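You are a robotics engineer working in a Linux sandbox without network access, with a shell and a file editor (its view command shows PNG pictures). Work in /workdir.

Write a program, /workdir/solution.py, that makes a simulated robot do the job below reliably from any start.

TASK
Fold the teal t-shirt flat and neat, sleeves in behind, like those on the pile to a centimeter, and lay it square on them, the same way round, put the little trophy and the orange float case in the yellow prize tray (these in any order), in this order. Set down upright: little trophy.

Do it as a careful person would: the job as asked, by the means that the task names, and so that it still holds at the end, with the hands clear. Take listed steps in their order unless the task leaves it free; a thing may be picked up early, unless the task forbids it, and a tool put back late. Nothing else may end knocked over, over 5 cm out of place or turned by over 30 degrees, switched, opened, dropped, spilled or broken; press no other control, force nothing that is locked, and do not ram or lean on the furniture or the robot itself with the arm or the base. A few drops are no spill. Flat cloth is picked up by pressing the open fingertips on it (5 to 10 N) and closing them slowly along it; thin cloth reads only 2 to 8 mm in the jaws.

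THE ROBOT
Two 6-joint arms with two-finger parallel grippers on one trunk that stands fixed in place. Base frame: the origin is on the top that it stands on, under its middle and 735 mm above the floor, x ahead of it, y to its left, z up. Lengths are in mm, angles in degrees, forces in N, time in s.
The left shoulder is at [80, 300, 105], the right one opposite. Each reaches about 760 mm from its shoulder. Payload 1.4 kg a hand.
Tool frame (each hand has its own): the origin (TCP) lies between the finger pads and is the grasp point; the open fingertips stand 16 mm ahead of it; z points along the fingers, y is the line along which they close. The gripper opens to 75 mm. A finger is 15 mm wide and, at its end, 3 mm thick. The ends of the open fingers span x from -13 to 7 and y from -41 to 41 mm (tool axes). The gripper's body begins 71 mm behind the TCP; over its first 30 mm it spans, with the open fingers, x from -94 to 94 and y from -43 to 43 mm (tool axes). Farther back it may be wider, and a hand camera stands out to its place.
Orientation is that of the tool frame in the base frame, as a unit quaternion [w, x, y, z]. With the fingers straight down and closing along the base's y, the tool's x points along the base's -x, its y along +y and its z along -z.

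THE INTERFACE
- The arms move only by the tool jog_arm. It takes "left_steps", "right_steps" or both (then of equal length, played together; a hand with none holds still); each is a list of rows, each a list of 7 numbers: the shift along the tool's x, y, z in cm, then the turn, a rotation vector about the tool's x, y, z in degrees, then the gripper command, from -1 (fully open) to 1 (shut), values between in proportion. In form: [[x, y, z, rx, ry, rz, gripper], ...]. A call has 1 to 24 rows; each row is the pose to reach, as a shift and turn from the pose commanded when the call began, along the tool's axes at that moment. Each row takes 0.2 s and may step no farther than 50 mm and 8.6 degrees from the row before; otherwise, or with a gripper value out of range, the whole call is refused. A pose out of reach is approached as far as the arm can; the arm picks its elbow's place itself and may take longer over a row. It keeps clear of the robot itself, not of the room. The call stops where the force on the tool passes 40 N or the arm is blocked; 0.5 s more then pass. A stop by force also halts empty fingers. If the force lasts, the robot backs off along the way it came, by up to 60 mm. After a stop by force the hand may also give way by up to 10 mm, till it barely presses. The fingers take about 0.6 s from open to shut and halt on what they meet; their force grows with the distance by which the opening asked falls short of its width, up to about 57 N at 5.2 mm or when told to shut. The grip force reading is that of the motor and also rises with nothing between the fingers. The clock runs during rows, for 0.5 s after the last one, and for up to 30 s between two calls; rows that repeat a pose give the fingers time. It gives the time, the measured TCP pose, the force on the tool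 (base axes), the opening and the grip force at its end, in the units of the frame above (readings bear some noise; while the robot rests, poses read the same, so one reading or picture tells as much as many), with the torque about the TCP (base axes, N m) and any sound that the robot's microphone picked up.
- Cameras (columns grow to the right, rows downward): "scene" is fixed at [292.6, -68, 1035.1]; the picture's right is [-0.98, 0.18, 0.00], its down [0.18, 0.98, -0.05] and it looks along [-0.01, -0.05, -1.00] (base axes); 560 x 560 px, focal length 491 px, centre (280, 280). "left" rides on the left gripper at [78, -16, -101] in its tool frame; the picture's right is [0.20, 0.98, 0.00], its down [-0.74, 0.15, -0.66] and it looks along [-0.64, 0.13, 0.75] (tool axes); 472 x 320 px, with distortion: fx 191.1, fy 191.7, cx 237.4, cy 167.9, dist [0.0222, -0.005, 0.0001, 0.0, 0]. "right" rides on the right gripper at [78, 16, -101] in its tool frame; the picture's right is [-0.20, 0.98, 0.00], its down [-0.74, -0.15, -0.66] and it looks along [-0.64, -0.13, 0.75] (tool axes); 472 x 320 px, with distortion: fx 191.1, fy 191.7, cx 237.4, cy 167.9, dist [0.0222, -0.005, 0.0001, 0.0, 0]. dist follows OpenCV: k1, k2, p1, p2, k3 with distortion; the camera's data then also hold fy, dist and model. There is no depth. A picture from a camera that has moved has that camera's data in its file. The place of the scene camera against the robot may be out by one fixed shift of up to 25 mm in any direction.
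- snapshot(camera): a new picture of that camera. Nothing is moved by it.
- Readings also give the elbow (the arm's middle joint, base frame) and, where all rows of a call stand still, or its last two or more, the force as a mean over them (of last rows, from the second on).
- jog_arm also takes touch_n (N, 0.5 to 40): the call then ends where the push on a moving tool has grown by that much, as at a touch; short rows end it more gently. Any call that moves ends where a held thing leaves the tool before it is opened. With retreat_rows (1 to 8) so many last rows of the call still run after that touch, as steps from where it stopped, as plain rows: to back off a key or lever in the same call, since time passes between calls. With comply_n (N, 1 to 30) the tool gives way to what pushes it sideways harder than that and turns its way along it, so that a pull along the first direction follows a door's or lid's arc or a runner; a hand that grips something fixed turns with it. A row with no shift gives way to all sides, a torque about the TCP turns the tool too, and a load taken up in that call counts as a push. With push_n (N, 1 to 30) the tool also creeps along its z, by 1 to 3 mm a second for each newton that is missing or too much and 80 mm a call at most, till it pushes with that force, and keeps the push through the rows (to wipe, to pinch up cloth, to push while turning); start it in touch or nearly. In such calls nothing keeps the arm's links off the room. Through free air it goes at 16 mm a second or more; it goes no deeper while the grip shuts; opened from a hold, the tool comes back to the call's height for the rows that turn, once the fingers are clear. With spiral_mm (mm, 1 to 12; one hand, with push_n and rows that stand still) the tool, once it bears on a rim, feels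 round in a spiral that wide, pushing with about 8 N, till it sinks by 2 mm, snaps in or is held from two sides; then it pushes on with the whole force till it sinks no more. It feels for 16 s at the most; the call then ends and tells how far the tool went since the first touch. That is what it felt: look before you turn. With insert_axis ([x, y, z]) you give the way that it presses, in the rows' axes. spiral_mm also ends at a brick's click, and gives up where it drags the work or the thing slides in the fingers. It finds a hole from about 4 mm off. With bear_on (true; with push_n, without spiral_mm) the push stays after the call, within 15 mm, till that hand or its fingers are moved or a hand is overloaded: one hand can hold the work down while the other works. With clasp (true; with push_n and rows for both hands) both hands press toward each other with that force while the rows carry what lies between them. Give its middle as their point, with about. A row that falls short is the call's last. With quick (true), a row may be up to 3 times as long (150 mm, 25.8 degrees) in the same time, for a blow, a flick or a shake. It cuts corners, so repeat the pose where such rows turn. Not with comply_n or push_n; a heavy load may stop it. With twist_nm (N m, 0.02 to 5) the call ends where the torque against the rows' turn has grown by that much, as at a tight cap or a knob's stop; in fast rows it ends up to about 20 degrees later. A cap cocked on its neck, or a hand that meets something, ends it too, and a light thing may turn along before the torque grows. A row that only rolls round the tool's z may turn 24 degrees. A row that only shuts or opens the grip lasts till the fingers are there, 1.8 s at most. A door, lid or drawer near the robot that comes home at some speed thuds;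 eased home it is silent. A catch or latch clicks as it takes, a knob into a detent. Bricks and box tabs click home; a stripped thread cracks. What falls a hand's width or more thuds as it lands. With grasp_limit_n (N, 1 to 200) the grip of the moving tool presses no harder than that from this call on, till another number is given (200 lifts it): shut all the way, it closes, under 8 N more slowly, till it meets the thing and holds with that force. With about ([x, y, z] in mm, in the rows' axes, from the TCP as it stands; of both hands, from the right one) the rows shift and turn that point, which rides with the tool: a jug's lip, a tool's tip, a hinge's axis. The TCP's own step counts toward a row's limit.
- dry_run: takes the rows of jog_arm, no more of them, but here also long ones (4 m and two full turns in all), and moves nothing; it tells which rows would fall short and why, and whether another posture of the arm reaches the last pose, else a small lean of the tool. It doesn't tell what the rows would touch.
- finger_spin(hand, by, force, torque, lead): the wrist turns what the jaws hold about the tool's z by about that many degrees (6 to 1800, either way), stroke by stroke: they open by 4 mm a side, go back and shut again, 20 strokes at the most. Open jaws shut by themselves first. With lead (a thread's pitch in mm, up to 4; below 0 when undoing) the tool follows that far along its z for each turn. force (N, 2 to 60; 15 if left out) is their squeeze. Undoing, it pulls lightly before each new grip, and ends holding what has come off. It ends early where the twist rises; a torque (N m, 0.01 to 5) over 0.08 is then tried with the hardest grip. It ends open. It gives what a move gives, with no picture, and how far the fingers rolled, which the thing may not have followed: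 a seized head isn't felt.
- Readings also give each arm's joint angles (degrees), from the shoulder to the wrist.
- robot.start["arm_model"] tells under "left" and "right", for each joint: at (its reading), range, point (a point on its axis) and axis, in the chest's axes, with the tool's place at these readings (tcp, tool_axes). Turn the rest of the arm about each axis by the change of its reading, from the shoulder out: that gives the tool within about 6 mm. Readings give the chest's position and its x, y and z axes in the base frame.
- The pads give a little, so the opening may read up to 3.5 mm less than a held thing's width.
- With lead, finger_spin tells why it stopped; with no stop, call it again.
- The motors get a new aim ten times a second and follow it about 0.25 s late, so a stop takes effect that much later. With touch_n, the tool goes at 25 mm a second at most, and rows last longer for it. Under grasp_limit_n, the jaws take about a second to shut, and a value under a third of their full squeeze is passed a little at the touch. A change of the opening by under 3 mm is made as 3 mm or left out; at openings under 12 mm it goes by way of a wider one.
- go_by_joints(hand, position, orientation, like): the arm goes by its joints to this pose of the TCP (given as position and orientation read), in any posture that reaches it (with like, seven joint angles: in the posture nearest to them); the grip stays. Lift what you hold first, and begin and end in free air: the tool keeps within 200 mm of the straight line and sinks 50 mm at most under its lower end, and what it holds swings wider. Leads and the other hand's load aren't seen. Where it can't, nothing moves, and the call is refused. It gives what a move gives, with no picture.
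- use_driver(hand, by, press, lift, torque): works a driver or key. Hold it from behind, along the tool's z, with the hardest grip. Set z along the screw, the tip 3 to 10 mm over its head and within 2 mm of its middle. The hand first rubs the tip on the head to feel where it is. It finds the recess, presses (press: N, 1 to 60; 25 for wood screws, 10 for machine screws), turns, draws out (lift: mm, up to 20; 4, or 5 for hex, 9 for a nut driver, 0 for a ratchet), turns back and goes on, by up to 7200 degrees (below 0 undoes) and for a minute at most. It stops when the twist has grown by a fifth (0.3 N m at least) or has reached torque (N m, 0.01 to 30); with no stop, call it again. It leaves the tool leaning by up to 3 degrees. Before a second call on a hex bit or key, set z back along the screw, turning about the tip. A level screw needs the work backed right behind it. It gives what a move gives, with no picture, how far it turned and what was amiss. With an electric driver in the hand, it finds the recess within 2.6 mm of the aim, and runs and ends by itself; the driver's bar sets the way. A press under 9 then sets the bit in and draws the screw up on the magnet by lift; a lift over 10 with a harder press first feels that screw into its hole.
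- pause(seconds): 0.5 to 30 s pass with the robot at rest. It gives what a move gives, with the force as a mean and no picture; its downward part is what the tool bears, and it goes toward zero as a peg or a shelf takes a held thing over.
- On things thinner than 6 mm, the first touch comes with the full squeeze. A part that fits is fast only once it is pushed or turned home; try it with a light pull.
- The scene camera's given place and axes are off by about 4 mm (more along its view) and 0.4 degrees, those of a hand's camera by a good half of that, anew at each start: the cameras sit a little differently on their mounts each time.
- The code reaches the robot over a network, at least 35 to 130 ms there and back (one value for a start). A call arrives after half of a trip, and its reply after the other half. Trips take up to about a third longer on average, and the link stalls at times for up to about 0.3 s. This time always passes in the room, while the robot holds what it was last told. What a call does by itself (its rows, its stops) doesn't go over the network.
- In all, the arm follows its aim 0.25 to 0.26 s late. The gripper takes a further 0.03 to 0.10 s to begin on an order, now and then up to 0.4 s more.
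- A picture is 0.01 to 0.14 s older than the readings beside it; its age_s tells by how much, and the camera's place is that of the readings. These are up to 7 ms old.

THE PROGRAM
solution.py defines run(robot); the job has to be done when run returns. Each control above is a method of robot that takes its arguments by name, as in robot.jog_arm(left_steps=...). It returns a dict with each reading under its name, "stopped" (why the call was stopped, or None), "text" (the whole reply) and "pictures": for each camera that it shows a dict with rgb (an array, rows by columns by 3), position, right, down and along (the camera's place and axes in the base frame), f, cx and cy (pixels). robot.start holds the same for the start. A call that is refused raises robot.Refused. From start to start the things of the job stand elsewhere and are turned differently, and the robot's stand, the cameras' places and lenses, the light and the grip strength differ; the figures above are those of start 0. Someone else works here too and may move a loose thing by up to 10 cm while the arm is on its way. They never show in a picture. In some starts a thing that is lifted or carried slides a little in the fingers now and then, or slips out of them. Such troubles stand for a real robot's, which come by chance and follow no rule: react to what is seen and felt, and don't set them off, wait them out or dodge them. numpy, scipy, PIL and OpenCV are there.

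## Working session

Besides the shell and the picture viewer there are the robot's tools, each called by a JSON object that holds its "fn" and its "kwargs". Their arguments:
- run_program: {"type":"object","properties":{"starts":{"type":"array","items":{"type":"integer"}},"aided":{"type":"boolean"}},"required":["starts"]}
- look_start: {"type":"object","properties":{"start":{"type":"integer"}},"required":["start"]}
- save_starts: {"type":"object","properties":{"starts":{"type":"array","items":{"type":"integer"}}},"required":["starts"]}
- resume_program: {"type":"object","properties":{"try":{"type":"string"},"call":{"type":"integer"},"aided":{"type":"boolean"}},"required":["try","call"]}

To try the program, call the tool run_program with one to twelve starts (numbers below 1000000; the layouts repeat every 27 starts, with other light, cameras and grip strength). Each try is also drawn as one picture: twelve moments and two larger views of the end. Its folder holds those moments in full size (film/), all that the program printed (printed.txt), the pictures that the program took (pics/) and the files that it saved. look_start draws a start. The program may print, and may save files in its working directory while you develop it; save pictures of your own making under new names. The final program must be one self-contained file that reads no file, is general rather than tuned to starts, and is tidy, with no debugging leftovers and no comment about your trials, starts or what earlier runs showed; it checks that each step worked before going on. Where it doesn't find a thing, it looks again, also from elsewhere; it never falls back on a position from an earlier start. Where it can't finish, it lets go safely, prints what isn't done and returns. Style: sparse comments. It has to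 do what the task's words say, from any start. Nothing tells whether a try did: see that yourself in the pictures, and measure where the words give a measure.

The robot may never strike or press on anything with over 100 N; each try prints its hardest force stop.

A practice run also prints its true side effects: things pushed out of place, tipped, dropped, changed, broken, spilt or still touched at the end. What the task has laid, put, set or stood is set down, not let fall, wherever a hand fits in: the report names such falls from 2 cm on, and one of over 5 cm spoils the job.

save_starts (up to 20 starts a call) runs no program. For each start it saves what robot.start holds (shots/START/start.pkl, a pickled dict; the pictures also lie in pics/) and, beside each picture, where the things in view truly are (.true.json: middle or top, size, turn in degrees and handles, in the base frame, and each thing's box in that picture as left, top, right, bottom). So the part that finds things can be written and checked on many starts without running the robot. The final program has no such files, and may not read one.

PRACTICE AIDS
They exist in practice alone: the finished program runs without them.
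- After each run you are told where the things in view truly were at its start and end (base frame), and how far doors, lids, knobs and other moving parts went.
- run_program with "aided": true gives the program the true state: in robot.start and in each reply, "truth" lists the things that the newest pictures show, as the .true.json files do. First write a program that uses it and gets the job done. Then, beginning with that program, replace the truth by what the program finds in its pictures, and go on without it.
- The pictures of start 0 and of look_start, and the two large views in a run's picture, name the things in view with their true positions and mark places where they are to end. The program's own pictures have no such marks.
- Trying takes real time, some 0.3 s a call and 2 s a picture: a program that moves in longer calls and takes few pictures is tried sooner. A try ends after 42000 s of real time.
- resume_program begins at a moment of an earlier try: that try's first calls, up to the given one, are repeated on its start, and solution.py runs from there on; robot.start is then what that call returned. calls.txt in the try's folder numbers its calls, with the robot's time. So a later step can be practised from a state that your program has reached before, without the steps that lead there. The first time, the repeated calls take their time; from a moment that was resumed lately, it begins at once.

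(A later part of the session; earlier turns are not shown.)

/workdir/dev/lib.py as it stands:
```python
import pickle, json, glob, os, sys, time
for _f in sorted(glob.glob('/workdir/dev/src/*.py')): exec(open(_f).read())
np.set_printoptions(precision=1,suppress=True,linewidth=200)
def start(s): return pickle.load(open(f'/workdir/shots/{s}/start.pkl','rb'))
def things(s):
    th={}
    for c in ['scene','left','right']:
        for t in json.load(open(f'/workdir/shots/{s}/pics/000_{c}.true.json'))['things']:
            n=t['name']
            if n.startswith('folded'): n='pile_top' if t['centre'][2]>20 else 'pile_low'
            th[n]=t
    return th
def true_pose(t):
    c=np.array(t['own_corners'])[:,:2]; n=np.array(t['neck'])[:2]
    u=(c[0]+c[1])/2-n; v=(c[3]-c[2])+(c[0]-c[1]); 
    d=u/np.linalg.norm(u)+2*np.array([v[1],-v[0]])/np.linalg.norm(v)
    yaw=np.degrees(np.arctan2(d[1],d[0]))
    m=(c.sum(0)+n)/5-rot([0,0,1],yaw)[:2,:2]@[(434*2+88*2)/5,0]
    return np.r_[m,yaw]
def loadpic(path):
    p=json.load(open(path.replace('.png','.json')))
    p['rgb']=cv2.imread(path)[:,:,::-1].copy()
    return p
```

{"fn": "run_program", "kwargs": {"starts": [5,21,17,23,3,14], "aided": true}}

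```text
start 5: the program crashed; ended at 99 s after 101 calls; force stops 0; side effects: derby shirt is still touched; picture: runs/010_start5/film.png
truly, at the start (base frame, mm): teal t-shirt middle [306.0, -60.0, 2.0], its own corners (two of the hem, then the upper outer ends) [[537.0, 107.0, 2.0], [537.0, -226.0, 2.0], [191.0, -312.0, 3.0], [191.0, 192.0, 3.0]], the middle of its top edge [103.0, -60.0, 2.0], 100% lying open; little trophy middle [477.0, -285.0, 26.0], turned 128.0 degrees; derby tray top [223.0, -402.0, 4.0], turned 106.0 degrees; orange float case middle [490.0, -402.0, 11.0], turned 153.0 degrees; folded teal t-shirt middle [336.0, 343.0, 31.0], turned 83.0 degrees; folded teal t-shirt middle [337.0, 345.0, 10.0], turned 80.0 degrees; jig case middle [432.0, 510.0, 8.0], turned 96.0 degrees; yellow prize tray middle [223.0, -402.0, 14.0], turned 106.0 degrees; spoon case middle [342.0, 507.0, 8.0], turned 82.0 degrees; flat box left side middle [349.0, 591.0, 2.0], turned to 0.0 degrees (shut 90.0, open 0.0); flat box left front ear middle [445.0, 591.0, 2.0], turned to -0.0 degrees (shut 90.0, open 0.0); flat box front wall middle [443.0, 705.0, 2.0], turned to -0.0 degrees (shut 90.0, open 0.0); flat box middle [349.0, 705.0, 2.0], turned 90.0 degrees; flat box wall top middle [469.0, 705.0, 2.0], turned to -0.0 degrees (shut 90.0, open 0.0); flat box inner wall middle [494.0, 705.0, 2.0], turned to 0.0 degrees (shut 90.0, open 0.0)
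truly, at the end (base frame, mm): teal t-shirt middle [298.0, 10.0, 4.0], its own corners (two of the hem, then the upper outer ends) [[512.0, 72.0, 14.0], [515.0, -128.0, 6.0], [177.0, -189.0, 1.0], [199.0, -7.0, 12.0]], the middle of its top edge [97.0, 37.0, 2.0], 79% lying open; little trophy middle [477.0, -285.0, 26.0], turned 128.0 degrees; derby tray top [223.0, -402.0, 4.0], turned 106.0 degrees; orange float case middle [490.0, -402.0, 11.0], turned 153.0 degrees; yellow prize tray middle [223.0, -402.0, 14.0], turned 106.0 degrees
truly, parts that move: flat box left side turns from 90 (shut) to 0 (open) degrees: 0 at the start, 0 to 0 on the way, 0 at the end; flat box left front ear turns from 90 (shut) to 0 (open) degrees: -0 at the start, -0 to -0 on the way, -0 at the end; flat box front wall turns from 90 (shut) to 0 (open) degrees: -0 at the start, -0 to -0 on the way, -0 at the end; flat box wall top turns from 90 (shut) to 0 (open) degrees: -0 at the start, -0 to -0 on the way, -0 at the end; flat box inner wall turns from 90 (shut) to 0 (open) degrees: 0 at the start, 0 to 0 on the way, 0 at the end; flat box left lid wing turns from 90 (shut) to 0 (open) degrees: 0 at the start, 0 to 0 on the way, 0 at the end; flat box left back ear turns from 90 (shut) to 0 (open) degrees: 0 at the start, 0 to 0 on the way, 0 at the end; flat box lid turns from 90 (shut) to 0 (open) degrees: -0 at the start, -0 to -0 on the way, -0 at the end
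Traceback (most recent call last):
  File "solution.py", line 819, in run
    view, shirt = flap(bot, arm, shirt, v, **FLAPS[v])
                  ~~~~^^^^^^^^^^^^^^^^^^^^^^^^^^^^^^^^
  File "solution.py", line 751, in flap
    bot.move({a: [at(a, k / 16) for k in range(9)] for a in held}, step=45)
    ~~~~~~~~^^^^^^^^^^^^^^^^^^^^^^^^^^^^^^^^^^^^^^^^^^^^^^^^^^^^^^^^^^^^^^^
  File "solution.py", line 512, in move
    self.read = self.robot.jog_arm(**options)
                ~~~~~~~~~~~~~~~~~~^^^^^^^^^^^
Refused: row 1 steps farther than a row can; nothing moved

start 21: the program crashed; ended at 102 s after 99 calls; force stops 0; side effects: none; picture: runs/010_start21/film.png
truly, at the start (base frame, mm): teal t-shirt middle [356.0, 40.0, 2.0], its own corners (two of the hem, then the upper outer ends) [[587.0, 207.0, 2.0], [587.0, -126.0, 2.0], [241.0, -212.0, 3.0], [241.0, 292.0, 3.0]], the middle of its top edge [153.0, 40.0, 2.0], 100% lying open; little trophy middle [449.0, -319.0, 26.0], turned 80.0 degrees; derby tray top [274.0, -295.0, 4.0], turned 70.0 degrees; orange float case middle [452.0, -225.0, 11.0], turned 92.0 degrees; folded teal t-shirt middle [431.0, 411.0, 31.0], turned 106.0 degrees; folded teal t-shirt middle [433.0, 402.0, 10.0], turned 103.0 degrees; yellow prize tray middle [274.0, -295.0, 14.0], turned 70.0 degrees; spoon case middle [392.0, 607.0, 8.0], turned 82.0 degrees; jig case middle [482.0, 610.0, 8.0], turned 96.0 degrees; flat box left side middle [399.0, 691.0, 2.0], turned to 0.0 degrees (shut 90.0, open 0.0); flat box left front ear middle [495.0, 691.0, 2.0], turned to -0.0 degrees (shut 90.0, open 0.0)
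truly, at the end (base frame, mm): teal t-shirt middle [299.0, -45.0, 7.0], its own corners (two of the hem, then the upper outer ends) [[531.0, 9.0, 16.0], [517.0, -101.0, 11.0], [196.0, -7.0, 13.0], [195.0, -83.0, 15.0]], the middle of its top edge [96.0, -34.0, 2.0], 59% lying open; little trophy middle [449.0, -319.0, 26.0], turned 80.0 degrees; derby tray top [274.0, -295.0, 4.0], turned 70.0 degrees; orange float case middle [452.0, -225.0, 11.0], turned 92.0 degrees; yellow prize tray middle [274.0, -295.0, 14.0], turned 70.0 degrees; folded teal t-shirt middle [433.0, 402.0, 10.0], turned 103.0 degrees; folded teal t-shirt middle [431.0, 411.0, 31.0], turned 106.0 degrees
truly, parts that move: flat box left side turns from 90 (shut) to 0 (open) degrees: 0 at the start, 0 to 0 on the way, 0 at the end; flat box left front ear turns from 90 (shut) to 0 (open) degrees: -0 at the start, -0 to -0 on the way, -0 at the end; flat box lid turns from 90 (shut) to 0 (open) degrees: -0 at the start, -0 to -0 on the way, -0 at the end; flat box lid flap turns from 90 (shut) to 0 (open) degrees: 0 at the start, 0 to 0 on the way, 0 at the end; flat box left lid wing turns from 90 (shut) to 0 (open) degrees: 0 at the start, 0 to 0 on the way, 0 at the end; flat box left back ear turns from 90 (shut) to 0 (open) degrees: 0 at the start, 0 to 0 on the way, 0 at the end; flat box back wall turns from 90 (shut) to 0 (open) degrees: -0 at the start, -0 to -0 on the way, -0 at the end
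Traceback (most recent call last):
  File "solution.py", line 826, in run
    slide(bot, shirt, goal, {arm: (350, 60 * arm.side) for arm in bot.arms}, z=4)
    ~~~~~^^^^^^^^^^^^^^^^^^^^^^^^^^^^^^^^^^^^^^^^^^^^^^^^^^^^^^^^^^^^^^^^^^^^^^^^
  File "solution.py", line 678, in slide
    hover(bot, spots, gap, z)
    ~~~~~^^^^^^^^^^^^^^^^^^^^
  File "solution.py", line 653, in hover
    bot.travel(arm, with_z(xy, 65 + z), R)
    ~~~~~~~~~~^^^^^^^^^^^^^^^^^^^^^^^^^^^^
  File "solution.py", line 485, in travel
    self.read = self.robot.go_by_joints(hand=arm.name, position=asked[0].tolist(), orientation=to_quat(asked[1]), like=like.tolist())
                ~~~~~~~~~~~~~~~~~~~~~~~^^^^^^^^^^^^^^^^^^^^^^^^^^^^^^^^^^^^^^^^^^^^^^^^^^^^^^^^^^^^^^^^^^^^^^^^^^^^^^^^^^^^^^^^^^^^^^
Refused: it found no way there; nothing moved

start 17: the program crashed; ended at 70 s after 74 calls; force stops 0; side effects: derby shirt is still touched; picture: runs/010_start17/film.png
truly, at the start (base frame, mm): teal t-shirt middle [293.0, 34.0, 2.0], its own corners (two of the hem, then the upper outer ends) [[524.0, 201.0, 2.0], [524.0, -132.0, 2.0], [178.0, -218.0, 3.0], [178.0, 286.0, 3.0]], the middle of its top edge [90.0, 34.0, 2.0], 100% lying open; little trophy middle [392.0, -277.0, 26.0], turned 141.0 degrees; derby tray top [230.0, -303.0, 4.0], turned 98.0 degrees; orange float case middle [493.0, -213.0, 11.0], turned 75.0 degrees; folded teal t-shirt middle [398.0, 437.0, 31.0], turned 100.0 degrees; folded teal t-shirt middle [399.0, 427.0, 10.0], turned 98.0 degrees; yellow prize tray middle [230.0, -303.0, 14.0], turned 98.0 degrees; jig case middle [432.0, 610.0, 8.0], turned 96.0 degrees; flat box left front ear middle [445.0, 691.0, 2.0], turned to -0.0 degrees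 (shut 90.0, open 0.0)
truly, at the end (base frame, mm): teal t-shirt middle [291.0, 34.0, 2.0], its own corners (two of the hem, then the upper outer ends) [[531.0, 187.0, 2.0], [504.0, -131.0, 9.0], [163.0, -189.0, 1.0], [188.0, 290.0, 2.0]], the middle of its top edge [90.0, 42.0, 2.0], 100% lying open; little trophy middle [392.0, -277.0, 26.0], turned 141.0 degrees; derby tray top [230.0, -303.0, 4.0], turned 98.0 degrees; orange float case middle [493.0, -213.0, 11.0], turned 75.0 degrees; yellow prize tray middle [230.0, -303.0, 14.0], turned 98.0 degrees
truly, parts that move: flat box left front ear turns from 90 (shut) to 0 (open) degrees: -0 at the start, -0 to -0 on the way, -0 at the end; flat box left lid wing turns from 90 (shut) to 0 (open) degrees: 0 at the start, 0 to 0 on the way, 0 at the end; flat box left back ear turns from 90 (shut) to 0 (open) degrees: 0 at the start, 0 to 0 on the way, 0 at the end; flat box left side turns from 90 (shut) to 0 (open) degrees: 0 at the start, 0 to 0 on the way, 0 at the end; flat box lid turns from 90 (shut) to 0 (open) degrees: -0 at the start, -0 to -0 on the way, -0 at the end; flat box back wall turns from 90 (shut) to 0 (open) degrees: -0 at the start, -0 to -0 on the way, -0 at the end; flat box lid flap turns from 90 (shut) to 0 (open) degrees: 0 at the start, 0 to 0 on the way, 0 at the end
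Traceback (most recent call last):
  File "solution.py", line 819, in run
    view, shirt = flap(bot, arm, shirt, v, **FLAPS[v])
                  ~~~~^^^^^^^^^^^^^^^^^^^^^^^^^^^^^^^^
  File "solution.py", line 732, in flap
    held = pinch(bot, {other: (H, Rh), arm: (S, Rs)}, hgap, {arm: -out_s * hgap / 2, other: shift}, press + attempt, tag=tag)
  File "solution.py", line 699, in pinch
    bot.move({arm: [arm.aim.but(gap=gap, press=0)] for arm in spots})
    ~~~~~~~~^^^^^^^^^^^^^^^^^^^^^^^^^^^^^^^^^^^^^^^^^^^^^^^^^^^^^^^^^
  File "solution.py", line 512, in move
    self.read = self.robot.jog_arm(**options)
                ~~~~~~~~~~~~~~~~~~^^^^^^^^^^^
Refused: row 1 steps farther than a row can; nothing moved

start 23: the program crashed; ended at 108 s after 100 calls; force stops 0; side effects: none; picture: runs/010_start23/film.png
truly, at the start (base frame, mm): teal t-shirt middle [306.0, -10.0, 2.0], its own corners (two of the hem, then the upper outer ends) [[537.0, 157.0, 2.0], [537.0, -176.0, 2.0], [191.0, -262.0, 3.0], [191.0, 242.0, 3.0]], the middle of its top edge [103.0, -10.0, 2.0], 100% lying open; little trophy middle [444.0, -355.0, 26.0], turned 144.0 degrees; derby tray top [270.0, -369.0, 4.0], turned 97.0 degrees; orange float case middle [529.0, -338.0, 11.0], turned -40.0 degrees; folded teal t-shirt middle [378.0, 389.0, 31.0], turned 107.0 degrees; folded teal t-shirt middle [379.0, 382.0, 10.0], turned 104.0 degrees; yellow prize tray middle [270.0, -369.0, 14.0], turned 97.0 degrees; spoon case middle [342.0, 557.0, 8.0], turned 82.0 degrees; jig case middle [432.0, 560.0, 8.0], turned 96.0 degrees; flat box left side middle [349.0, 641.0, 2.0], turned to 0.0 degrees (shut 90.0, open 0.0); flat box left front ear middle [445.0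, 641.0, 2.0], turned to -0.0 degrees (shut 90.0, open 0.0)
truly, at the end (base frame, mm): teal t-shirt middle [303.0, -50.0, 8.0], its own corners (two of the hem, then the upper outer ends) [[526.0, -7.0, 20.0], [511.0, -102.0, 20.0], [217.0, 0.0, 13.0], [187.0, -71.0, 17.0]], the middle of its top edge [107.0, -20.0, 2.0], 51% lying open; little trophy middle [444.0, -355.0, 26.0], turned 144.0 degrees; derby tray top [270.0, -369.0, 4.0], turned 97.0 degrees; orange float case middle [529.0, -338.0, 11.0], turned -40.0 degrees; yellow prize tray middle [270.0, -369.0, 14.0], turned 97.0 degrees; folded teal t-shirt middle [379.0, 382.0, 10.0], turned 104.0 degrees; folded teal t-shirt middle [378.0, 389.0, 31.0], turned 107.0 degrees
truly, parts that move: flat box left side turns from 90 (shut) to 0 (open) degrees: 0 at the start, 0 to 0 on the way, 0 at the end; flat box left front ear turns from 90 (shut) to 0 (open) degrees: -0 at the start, -0 to -0 on the way, -0 at the end; flat box front wall turns from 90 (shut) to 0 (open) degrees: -0 at the start, -0 to -0 on the way, -0 at the end; flat box left lid wing turns from 90 (shut) to 0 (open) degrees: 0 at the start, 0 to 0 on the way, 0 at the end; flat box left back ear turns from 90 (shut) to 0 (open) degrees: 0 at the start, 0 to 0 on the way, 0 at the end; flat box lid turns from 90 (shut) to 0 (open) degrees: -0 at the start, -0 to -0 on the way, -0 at the end; flat box back wall turns from 90 (shut) to 0 (open) degrees: -0 at the start, -0 to -0 on the way, -0 at the end; flat box lid flap turns from 90 (shut) to 0 (open) degrees: 0 at the start, 0 to 0 on the way, 0 at the end
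Traceback (most recent call last):
  File "solution.py", line 826, in run
    slide(bot, shirt, goal, {arm: (350, 60 * arm.side) for arm in bot.arms}, z=4)
    ~~~~~^^^^^^^^^^^^^^^^^^^^^^^^^^^^^^^^^^^^^^^^^^^^^^^^^^^^^^^^^^^^^^^^^^^^^^^^
  File "solution.py", line 678, in slide
    hover(bot, spots, gap, z)
    ~~~~~^^^^^^^^^^^^^^^^^^^^
  File "solution.py", line 653, in hover
    bot.travel(arm, with_z(xy, 65 + z), R)
    ~~~~~~~~~~^^^^^^^^^^^^^^^^^^^^^^^^^^^^
  File "solution.py", line 485, in travel
    self.read = self.robot.go_by_joints(hand=arm.name, position=asked[0].tolist(), orientation=to_quat(asked[1]), like=like.tolist())
                ~~~~~~~~~~~~~~~~~~~~~~~^^^^^^^^^^^^^^^^^^^^^^^^^^^^^^^^^^^^^^^^^^^^^^^^^^^^^^^^^^^^^^^^^^^^^^^^^^^^^^^^^^^^^^^^^^^^^^
Refused: it found no way there; nothing moved

start 3: the program crashed; ended at 108 s after 102 calls; force stops 0; side effects: none; picture: runs/010_start3/film.png
truly, at the start (base frame, mm): teal t-shirt middle [356.0, -110.0, 2.0], its own corners (two of the hem, then the upper outer ends) [[587.0, 57.0, 2.0], [587.0, -276.0, 2.0], [241.0, -362.0, 3.0], [241.0, 142.0, 3.0]], the middle of its top edge [153.0, -110.0, 2.0], 100% lying open; little trophy middle [447.0, -472.0, 26.0], turned -104.0 degrees; derby tray top [283.0, -436.0, 4.0], turned 79.0 degrees; orange float case middle [411.0, -371.0, 11.0], turned 102.0 degrees; folded teal t-shirt middle [328.0, 306.0, 31.0], turned 96.0 degrees; folded teal t-shirt middle [328.0, 299.0, 10.0], turned 94.0 degrees; spoon case middle [392.0, 457.0, 8.0], turned 82.0 degrees; jig case middle [482.0, 460.0, 8.0], turned 96.0 degrees; sinker tin middle [302.0, 455.0, 8.0], turned 90.0 degrees; yellow prize tray middle [283.0, -436.0,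 14.0], turned 79.0 degrees; flat box left side middle [399.0, 541.0, 2.0], turned to 0.0 degrees (shut 90.0, open 0.0); flat box left back ear middle [305.0, 541.0, 2.0], turned to 0.0 degrees (shut 90.0, open 0.0); flat box left front ear middle [495.0, 541.0, 2.0], turned to -0.0 degrees (shut 90.0, open 0.0); flat box middle [399.0, 655.0, 2.0], turned 90.0 degrees; flat box front wall middle [493.0, 655.0, 2.0], turned to -0.0 degrees (shut 90.0, open 0.0); flat box wall top middle [519.0, 655.0, 2.0], turned to -0.0 degrees (shut 90.0, open 0.0)
truly, at the end (base frame, mm): teal t-shirt middle [290.0, 43.0, 6.0], its own corners (two of the hem, then the upper outer ends) [[520.0, 97.0, 17.0], [513.0, -19.0, 16.0], [187.0, 77.0, 16.0], [187.0, 9.0, 13.0]], the middle of its top edge [88.0, 53.0, 2.0], 61% lying open; little trophy middle [447.0, -472.0, 26.0], turned -104.0 degrees; derby tray top [283.0, -436.0, 4.0], turned 79.0 degrees; orange float case middle [411.0, -371.0, 11.0], turned 102.0 degrees; yellow prize tray middle [283.0, -436.0, 14.0], turned 79.0 degrees; folded teal t-shirt middle [328.0, 299.0, 10.0], turned 94.0 degrees; folded teal t-shirt middle [328.0, 306.0, 31.0], turned 96.0 degrees; spoon case middle [392.0, 457.0, 8.0], turned 82.0 degrees; jig case middle [482.0, 460.0, 8.0], turned 96.0 degrees; sinker tin middle [302.0, 455.0, 8.0], turned 90.0 degrees
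truly, parts that move: flat box left side turns from 90 (shut) to 0 (open) degrees: 0 at the start, 0 to 0 on the way, 0 at the end; flat box left back ear turns from 90 (shut) to 0 (open) degrees: 0 at the start, 0 to 0 on the way, 0 at the end; flat box left front ear turns from 90 (shut) to 0 (open) degrees: -0 at the start, -0 to -0 on the way, -0 at the end; flat box front wall turns from 90 (shut) to 0 (open) degrees: -0 at the start, -0 to -0 on the way, -0 at the end; flat box wall top turns from 90 (shut) to 0 (open) degrees: -0 at the start, -0 to -0 on the way, -0 at the end; flat box left lid wing turns from 90 (shut) to 0 (open) degrees: 0 at the start, 0 to 0 on the way, 0 at the end; flat box lid turns from 90 (shut) to 0 (open) degrees: -0 at the start, -0 to -0 on the way, -0 at the end; flat box lid flap turns from 90 (shut) to 0 (open) degrees: 0 at the start, 0 to 0 on the way, 0 at the end
Traceback (most recent call last):
  File "solution.py", line 826, in run
    slide(bot, shirt, goal, {arm: (350, 60 * arm.side) for arm in bot.arms}, z=4)
    ~~~~~^^^^^^^^^^^^^^^^^^^^^^^^^^^^^^^^^^^^^^^^^^^^^^^^^^^^^^^^^^^^^^^^^^^^^^^^
  File "solution.py", line 678, in slide
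    hover(bot, spots, gap, z)
    ~~~~~^^^^^^^^^^^^^^^^^^^^
  File "solution.py", line 653, in hover
    bot.travel(arm, with_z(xy, 65 + z), R)
    ~~~~~~~~~~^^^^^^^^^^^^^^^^^^^^^^^^^^^^
  File "solution.py", line 485, in travel
    self.read = self.robot.go_by_joints(hand=arm.name, position=asked[0].tolist(), orientation=to_quat(asked[1]), like=like.tolist())
                ~~~~~~~~~~~~~~~~~~~~~~~^^^^^^^^^^^^^^^^^^^^^^^^^^^^^^^^^^^^^^^^^^^^^^^^^^^^^^^^^^^^^^^^^^^^^^^^^^^^^^^^^^^^^^^^^^^^^^
Refused: it found no way there; nothing moved

start 14: the program crashed; ended at 109 s after 101 calls; force stops 0; side effects: none; picture: runs/010_start14/film.png
truly, at the start (base frame, mm): teal t-shirt middle [382.0, -64.0, 2.0], its own corners (two of the hem, then the upper outer ends) [[615.0, 101.0, 2.0], [612.0, -232.0, 2.0], [265.0, -315.0, 3.0], [269.0, 189.0, 3.0]], the middle of its top edge [179.0, -62.0, 2.0], 100% lying open; little trophy middle [369.0, -313.0, 26.0], turned -45.0 degrees; derby tray top [239.0, -419.0, 4.0], turned 85.0 degrees; orange float case middle [508.0, -315.0, 11.0], turned -89.0 degrees; folded teal t-shirt middle [345.0, 338.0, 31.0], turned 94.0 degrees; folded teal t-shirt middle [344.0, 333.0, 10.0], turned 92.0 degrees; yellow prize tray middle [239.0, -419.0, 14.0], turned 85.0 degrees; spoon case middle [392.0, 507.0, 8.0], turned 82.0 degrees; sinker tin middle [302.0, 505.0, 8.0], turned 90.0 degrees; jig case middle [482.0, 510.0, 8.0], turned 96.0 degrees; flat box left side middle [399.0, 591.0, 2.0], turned to 0.0 degrees (shut 90.0, open 0.0); flat box left front ear middle [495.0, 591.0, 2.0], turned to -0.0 degrees (shut 90.0, open 0.0); flat box middle [399.0, 705.0, 2.0], turned 90.0 degrees; flat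 box front wall middle [493.0, 705.0, 2.0], turned to -0.0 degrees (shut 90.0, open 0.0); flat box wall top middle [519.0, 705.0, 2.0], turned to -0.0 degrees (shut 90.0, open 0.0); flat box inner wall middle [544.0, 705.0, 2.0], turned to 0.0 degrees (shut 90.0, open 0.0)
truly, at the end (base frame, mm): teal t-shirt middle [303.0, 39.0, 7.0], its own corners (two of the hem, then the upper outer ends) [[522.0, 80.0, 16.0], [525.0, -12.0, 15.0], [199.0, 78.0, 13.0], [200.0, 9.0, 16.0]], the middle of its top edge [100.0, 41.0, 2.0], 57% lying open; little trophy middle [369.0, -313.0, 26.0], turned -45.0 degrees; derby tray top [239.0, -419.0, 4.0], turned 85.0 degrees; orange float case middle [508.0, -315.0, 11.0], turned -89.0 degrees; yellow prize tray middle [239.0, -419.0, 14.0], turned 85.0 degrees; folded teal t-shirt middle [344.0, 333.0, 10.0], turned 92.0 degrees; folded teal t-shirt middle [345.0, 338.0, 31.0], turned 94.0 degrees; sinker tin middle [302.0, 505.0, 8.0], turned 90.0 degrees
truly, parts that move: flat box left side turns from 90 (shut) to 0 (open) degrees: 0 at the start, 0 to 0 on the way, 0 at the end; flat box left front ear turns from 90 (shut) to 0 (open) degrees: -0 at the start, -0 to -0 on the way, -0 at the end; flat box front wall turns from 90 (shut) to 0 (open) degrees: -0 at the start, -0 to -0 on the way, -0 at the end; flat box wall top turns from 90 (shut) to 0 (open) degrees: -0 at the start, -0 to -0 on the way, -0 at the end; flat box inner wall turns from 90 (shut) to 0 (open) degrees: 0 at the start, 0 to 0 on the way, 0 at the end; flat box left lid wing turns from 90 (shut) to 0 (open) degrees: 0 at the start, 0 to 0 on the way, 0 at the end; flat box left back ear turns from 90 (shut) to 0 (open) degrees: 0 at the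 start, 0 to 0 on the way, 0 at the end; flat box lid turns from 90 (shut) to 0 (open) degrees: -0 at the start, -0 to -0 on the way, -0 at the end
Traceback (most recent call last):
  File "solution.py", line 826, in run
    slide(bot, shirt, goal, {arm: (350, 60 * arm.side) for arm in bot.arms}, z=4)
    ~~~~~^^^^^^^^^^^^^^^^^^^^^^^^^^^^^^^^^^^^^^^^^^^^^^^^^^^^^^^^^^^^^^^^^^^^^^^^
  File "solution.py", line 678, in slide
    hover(bot, spots, gap, z)
    ~~~~~^^^^^^^^^^^^^^^^^^^^
  File "solution.py", line 653, in hover
    bot.travel(arm, with_z(xy, 65 + z), R)
    ~~~~~~~~~~^^^^^^^^^^^^^^^^^^^^^^^^^^^^
  File "solution.py", line 485, in travel
    self.read = self.robot.go_by_joints(hand=arm.name, position=asked[0].tolist(), orientation=to_quat(asked[1]), like=like.tolist())
                ~~~~~~~~~~~~~~~~~~~~~~~^^^^^^^^^^^^^^^^^^^^^^^^^^^^^^^^^^^^^^^^^^^^^^^^^^^^^^^^^^^^^^^^^^^^^^^^^^^^^^^^^^^^^^^^^^^^^^
Refused: it found no way there; nothing moved
```

```bash
cd /workdir; python3 dev/vw.py 40,580,-230,230,1.4,4 4 $(ls runs/010_start{5,21,23,3,14}/v/*_S_?.png); for s in 5 21 17 23 3 14; do echo == $s; grep -v " t=\|pic \|cal " runs/010_start$s/log.txt | cut -c1-170; done
```

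```text
== 5
[65] floors [1.9 1.9]
[111] track [ 78.5 -56.2   0.8] 0.99
[111] variant A [ 78.5 -56.2   0.8]
[111] tilt 41.0
[130] floors [1.8 0.9]
[157] gaps [2.3, 1.7]
[215] track [ 81.2 -48.3   0.9] 0.82
[311] truth 34.0 [[512.0, 10.0, 17.0], [518.0, -207.0, 2.0], [171.0, -299.0, 2.0], [184.0, -89.0, 11.0]]
[311] track [ 81.1 -48.4   0.9] 0.89
[311] side [90.9 93.1 94.6 95.  97.7 99.8 99.9 94.3 86.4]
[372] floors [4.3 3.4]
[537] track [86.2 55.1 -1.3] 0.9
[537] variant G [86.2 55.1 -1.3]
[537] tilt 41.0
[606] floors [3.4 1.9]
[726] gaps [0.0, 1.9]
[817] tilt 41.0
[852] floors [3.2 1.8]
[944] gaps [1.1, 1.9]
== 21
[67] floors [1.9 4.3]
[122] track [80.7 56.3 -1.1] 1.0
[122] variant C [80.7 56.3 -1.1]
[122] tilt 41.0
[138] floors [5.3 4.2]
[169] gaps [1.8, 1.4]
[229] track [85.1 44.8 -0.7] 0.49
[344] truth 24.0 [[521.0, 206.0, 2.0], [511.0, -9.0, 9.0], [188.0, 75.0, 16.0], [174.0, 296.0, 2.0]]
[344] track [85.3 44.3 -0.6] 0.99
[344] side [ -95.1  -97.4  -99.3 -100.7 -102.  -102.7 -102.7 -101.4 -100.3]
[390] floors [7.  5.7]
[573] track [ 85.7 -52.7   0.6] 1.0
[573] variant H [ 85.7 -52.7   0.6]
[573] tilt 41.0
[627] floors [5.6 1.7]
[737] gaps [1.8, 1.8]
[840] track [ 92.6 -38.9  -1.1] 0.17
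[1035] truth 25.0 [[531.0, 9.0, 16.0], [517.0, -101.0, 11.0], [196.0, -7.0, 13.0], [195.0, -83.0, 15.0]]
[1035] side [ 93.5  95.3  96.7  96.8  99.  100.9 101.5 101.5 101. ]
[1035] side [ -91.6  -97.1  -99.6 -102.6 -105.  -106.8 -108.1 -108.  -108.3]
== 17
[72] floors [0.5 0.8]
[119] track [79.6 55.9 -1.7] 1.0
[119] variant E [79.6 55.9 -1.7]
[119] tilt 41.0
[132] floors [5.1 0.6]
[169] gaps [0.0, 1.5]
[217] tilt 41.0
[235] floors [4.7 1.2]
[280] gaps [0.0, 1.9]
== 23
[70] floors [ 1.6 -0.9]
[121] track [80.1 56.4 -3.7] 0.8
[121] variant G [80.1 56.4 -3.7]
[121] tilt 41.0
[136] floors [ 6.  -0.2]
[168] gaps [1.0, 1.6]
[214] track [84.4 43.2 -1.7] 0.24
[307] truth 23.0 [[525.0, 196.0, 2.0], [514.0, -23.0, 21.0], [195.0, 83.0, 17.0], [180.0, 289.0, 2.0]]
[307] track [88.8 38.5 -0.6] 0.3
[307] side [ -91.5  -95.2  -96.5  -98.  -101.1 -103.3 -104.3 -104.6 -104.8]
[402] floors [1.6 6.6]
[574] track [ 83.2 -51.6  -0.2] 0.8
[574] variant F [ 83.2 -51.6  -0.2]
[574] tilt 41.0
[636] floors [-0.3  0.8]
[758] gaps [2.2, 2.5]
[873] track [ 90.7 -39.5  -2.9] 0.19
[1136] truth 37.0 [[526.0, -7.0, 20.0], [511.0, -102.0, 20.0], [217.0, 0.0, 13.0], [187.0, -71.0, 17.0]]
[1136] side [ 85.5 108.7 100.8  92.   85.8  78.6   nan   nan   nan]
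[1136] side [   nan  -84.5  -92.9  -98.5 -100.6  -99.8  -97.6  -94.6  -91.3]
== 3
[66] floors [2.6 1.9]
[118] track [ 79.9 -56.7  -0.3] 0.99
[118] variant H [ 79.9 -56.7  -0.3]
[118] tilt 41.0
[135] floors [5.  2.5]
[168] gaps [1.8, 1.8]
[214] track [ 84.5 -41.4  -1.5] 0.57
[337] truth 26.0 [[522.0, 4.0, 13.0], [515.0, -218.0, 2.0], [164.0, -297.0, 2.0], [184.0, -86.0, 12.0]]
[337] track [ 84.1 -43.5  -1.3] 0.77
[337] side [ 95.   96.3  96.5  95.5  97.8  98.4  99.4  99.8 104.5]
[409] floors [5.5 6.1]
[622] track [85.6 59.6 -2.5] 0.86
[622] variant D [85.6 59.6 -2.5]
[622] tilt 41.0
[673] floors [3.8 1.8]
[746] gaps [1.8, 1.2]
[852] track [88.3 51.3 -3.3] 0.18
[1111] truth 24.0 [[520.0, 97.0, 17.0], [513.0, -19.0, 16.0], [187.0, 77.0, 16.0], [187.0, 9.0, 13.0]]
[1111] side [ -94.8  -97.5  -97.8 -100.  -100.7 -100.2  -99.   -97.9  -95. ]
[1111] side [ 96.4  98.8 100.8 104.3 108.7 110.9   nan   nan   nan]
== 14
[72] floors [1.1 1.6]
[127] track [ 81.8 -57.1   1.5] 0.99
[127] variant G [ 81.8 -57.1   1.5]
[127] tilt 41.0
[143] floors [-1.2  0.6]
[180] gaps [2.0, 2.0]
[225] track [ 87.4 -42.8   0.4] 0.64
[372] truth 23.0 [[523.0, -12.0, 17.0], [523.0, -205.0, 2.0], [174.0, -293.0, 2.0], [195.0, -81.0, 20.0]]
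[372] track [ 87.1 -42.3   0.3] 0.75
[372] side [89.1 94.8 93.3 90.7 90.4 89.  85.1 78.8 85.1]
[418] floors [4.2 1.9]
[641] track [91.2 58.  -2. ] 0.73
[641] variant A [91.2 58.  -2. ]
[641] tilt 41.0
[699] floors [2.3 2.9]
[784] gaps [2.0, 1.7]
[926] track [98.9 45.8 -2.4] 0.17
[1183] truth 24.0 [[522.0, 80.0, 16.0], [525.0, -12.0, 15.0], [199.0, 78.0, 13.0], [200.0, 9.0, 16.0]]
[1183] side [ -97.5  -99.1 -100.5  -99.7  -99.1  -98.   -95.1  -90.7  -85.8]
[1183] side [ 89.5  93.5  94.9  99.1 103.6 107.4 108.8 109.4 109.8]
```

View /workdir/dev/o.png

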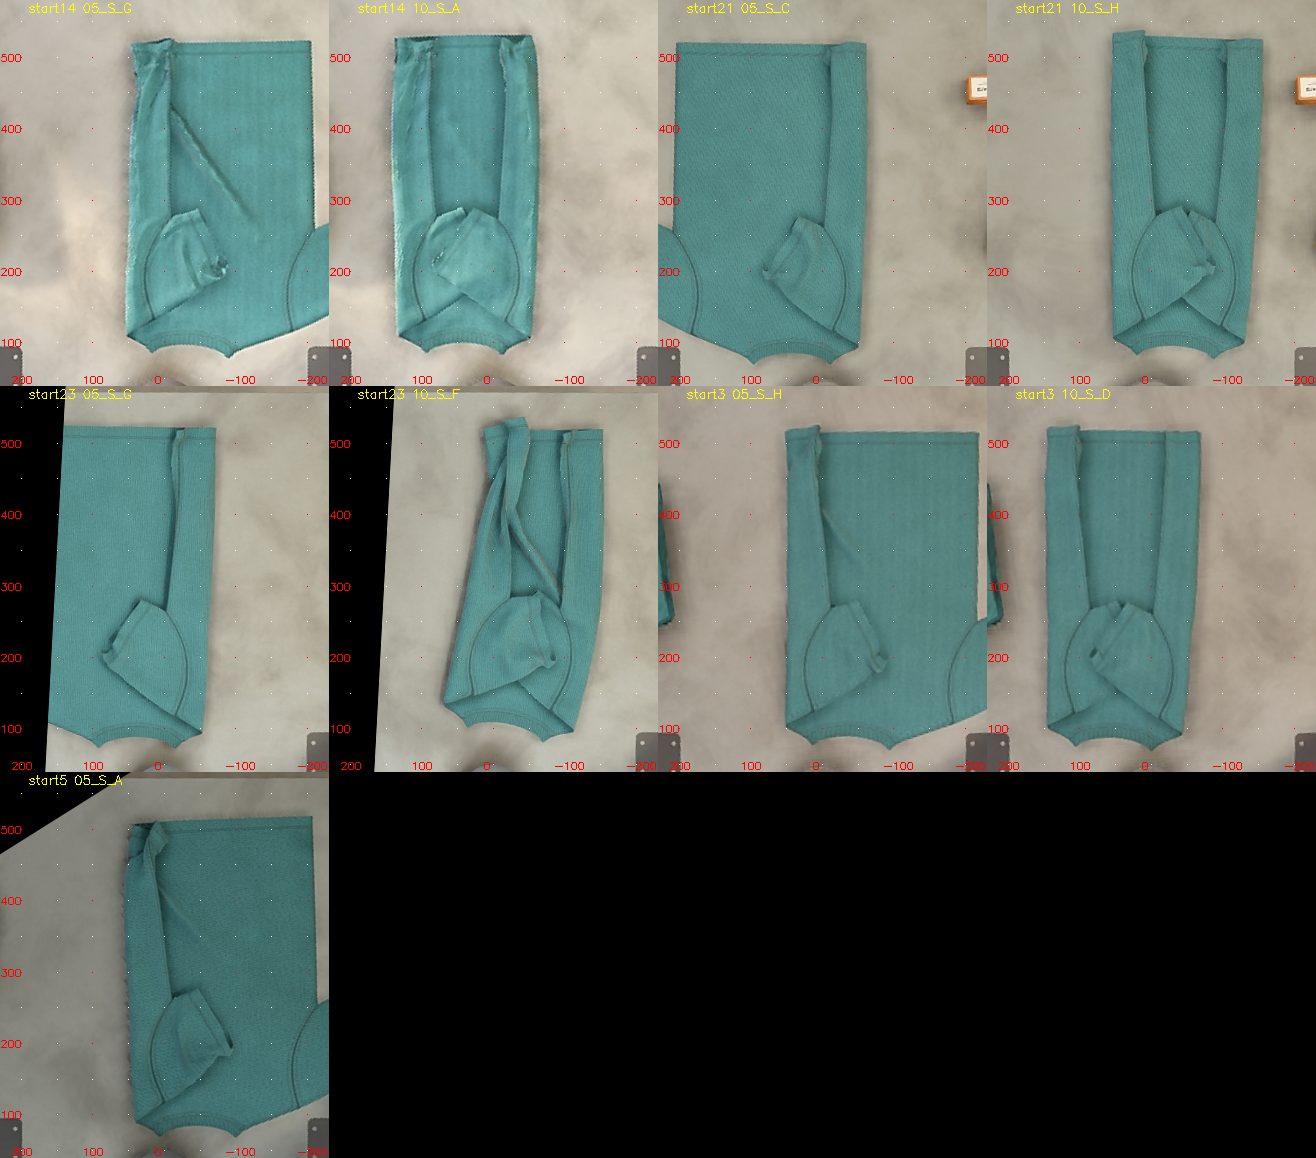

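```bash
cd /workdir; tail -8 runs/010_start3/calls.txt | cut -c1-160; tail -6 runs/010_start21/calls.txt | cut -c1-160; grep " t=" runs/010_start17/log.txt | tail -24 | cut -c1-170; python3 dev/vw.py 40,580,-230,230,1.4,4 4 runs/010_start17/v/*shut* runs/010_start5/v/*G* runs/010_start21/v/*_[lr]_*
```

```text
94 98.5 s jog_arm
95 99.4 s jog_arm
96 99.5 s snapshot
97 101.5 s jog_arm
98 103.7 s go_by_joints
99 105.4 s go_by_joints
100 105.5 s snapshot
101 107.4 s go_by_joints
93 93.8 s snapshot
94 95.8 s jog_arm
95 97.9 s go_by_joints
96 99.5 s go_by_joints
97 99.6 s snapshot
98 101.5 s go_by_joints
[121]  t=52.9 l aim=[ 501.5 -114.2   65. ] d=[-4.3 -5.4  2.6] dr=[-0.  -0.1 -0.6] F=[-13.7  11.1  -3.1] gap=30.0 gf=0.0 
[124]  t=54.7 r aim=[ 171.5 -198.4   65. ] d=[1.7 2.4 1. ] dr=[ 0.6 -0.3 -0.1] F=[ 4.8 -1.1  3.2] gap=30.4 gf=0.0 
[125]  t=56.1 l aim=[ 501.5 -114.2   34. ] d=[-0.4 -1.9  2.7] dr=[-0.1 -0.  -0.2] F=[-2.   3.1  0.3] gap=27.4 gf=0.0 
[125]  t=56.1 r aim=[ 171.5 -198.4   34. ] d=[-1.   0.4  1.2] dr=[ 0.2  0.1 -0.1] F=[-0.4  0.2  0.6] gap=27.4 gf=0.1 
[127]  t=56.9 l aim=[ 501.5 -114.2   22. ] d=[ 0.1 -1.4  3.6] dr=[-0.1 -0.1 -0.3] F=[ 12.8 -10.9   2.3] gap=27.4 gf=0.1 
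[127]  t=56.9 r aim=[ 171.5 -198.4   22. ] d=[-0.4  0.5  1.1] dr=[ 0.3  0.2 -0.1] F=[-0.3 -0.6  1.2] gap=27.4 gf=0.1 
[132]  t=58.0 l aim=[ 501.5 -114.2    0. ] d=[ 2.1 -1.1  5.1] dr=[-0.5 -0.9 -0.3] F=[-3.2  0.5  4.9] gap=27.4 gf=0.1 
[132]  t=58.0 r aim=[ 171.5 -198.4    0. ] d=[-0.4 -0.4  0.6] dr=[ 0.2  0.4 -0.1] F=[-0.2  0.3  4.5] gap=27.4 gf=0.0 
[162]  t=59.9 l aim=[ 501.5 -114.2    5.1] d=[ 4.2  0.9 -0.5] dr=[-0.1 -1.1  0. ] F=[ 0.3 -1.9  5.4] gap=0.0 gf=26.4 
[162]  t=59.9 r aim=[ 175.1 -184.8    0.6] d=[-2.1 -5.8 -0. ] dr=[-0.6  0.8  0.5] F=[-0.6 -4.   7.3] gap=1.5 gf=53.8 
[195]  t=61.5 l aim=[ 501.5 -114.2    5.1] d=[4.  0.2 1. ] dr=[-0.4 -0.8 -0.1] F=[ 0.  -0.1 -1.1] gap=28.1 gf=0.0 
[195]  t=61.5 r aim=[ 175.1 -184.8    0.6] d=[-3.  -5.1  0.8] dr=[-0.6  1.   0.1] F=[-0.3 -2.7  1.9] gap=27.7 gf=0.1 
[217]  t=62.8 l aim=[ 501.5 -114.2   60.1] d=[ 1.2  2.5 -5.3] dr=[-0.3 -0.6  0. ] F=[-1.8  1.1 -4. ] gap=28.1 gf=0.0 
[217]  t=62.8 r aim=[ 175.1 -184.8   55.6] d=[ 1.2 -2.  -1.5] dr=[-0.1  0.2  0. ] F=[ 2.2 -0.6 -3.1] gap=27.7 gf=0.1 
[219]  t=63.7 l aim=[ 498.8 -111.3   65. ] d=[ 1.8 -0.2 -4.6] dr=[ 0.3  0.  -0. ] F=[ 7.7 -5.8  1. ] gap=28.1 gf=0.1 
[220]  t=64.5 r aim=[ 171.5 -198.4   65. ] d=[ 0.  -0.2 -2.2] dr=[-0.   0.2  0. ] F=[1.6 2.2 0.9] gap=27.7 gf=0.1 
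[222]  t=65.4 l aim=[ 498.8 -111.3   34. ] d=[2.3 0.1 5.3] dr=[-0.3 -0.8  0. ] F=[10.3 -8.4  1.7] gap=28.1 gf=0.0 
[222]  t=65.4 r aim=[ 171.5 -198.4   34. ] d=[0.4 0.2 0.7] dr=[ 0.1  0.  -0.1] F=[-0.6  1.7  3.4] gap=27.7 gf=0.1 
[223]  t=66.2 l aim=[ 498.8 -111.3   22. ] d=[-1.2  1.   1.2] dr=[ 0.2 -0.2 -0. ] F=[ 4.7 -3.7  1.3] gap=28.1 gf=0.0 
[223]  t=66.2 r aim=[ 171.5 -198.4   22. ] d=[-0.3 -0.2  0.8] dr=[-0.   0.2 -0.1] F=[-0.4  1.1  2.1] gap=27.7 gf=0.1 
[235]  t=67.3 l aim=[ 498.8 -111.3    0. ] d=[ 2.1 -1.1  4.7] dr=[-0.2 -0.6 -0.1] F=[ 2.3 -1.9  6.5] gap=28.1 gf=0.0 
[235]  t=67.3 r aim=[ 171.5 -198.4    0. ] d=[-1.1 -0.7  1.2] dr=[-0.1  0.3 -0.1] F=[0.  0.5 6.3] gap=27.7 gf=0.0 
[271]  t=69.2 l aim=[ 498.8 -111.3    4.7] d=[ 2.5  0.1 -0.6] dr=[ 0.  -0.7  0.1] F=[-0.5  0.9  6.4] gap=0.0 gf=41.5 
[271]  t=69.2 r aim=[ 175.1 -184.8    1.2] d=[-2.7 -5.9 -0.6] dr=[-0.9  0.5  0.3] F=[ 0.8 -4.   7.4] gap=1.9 gf=53.8 
```

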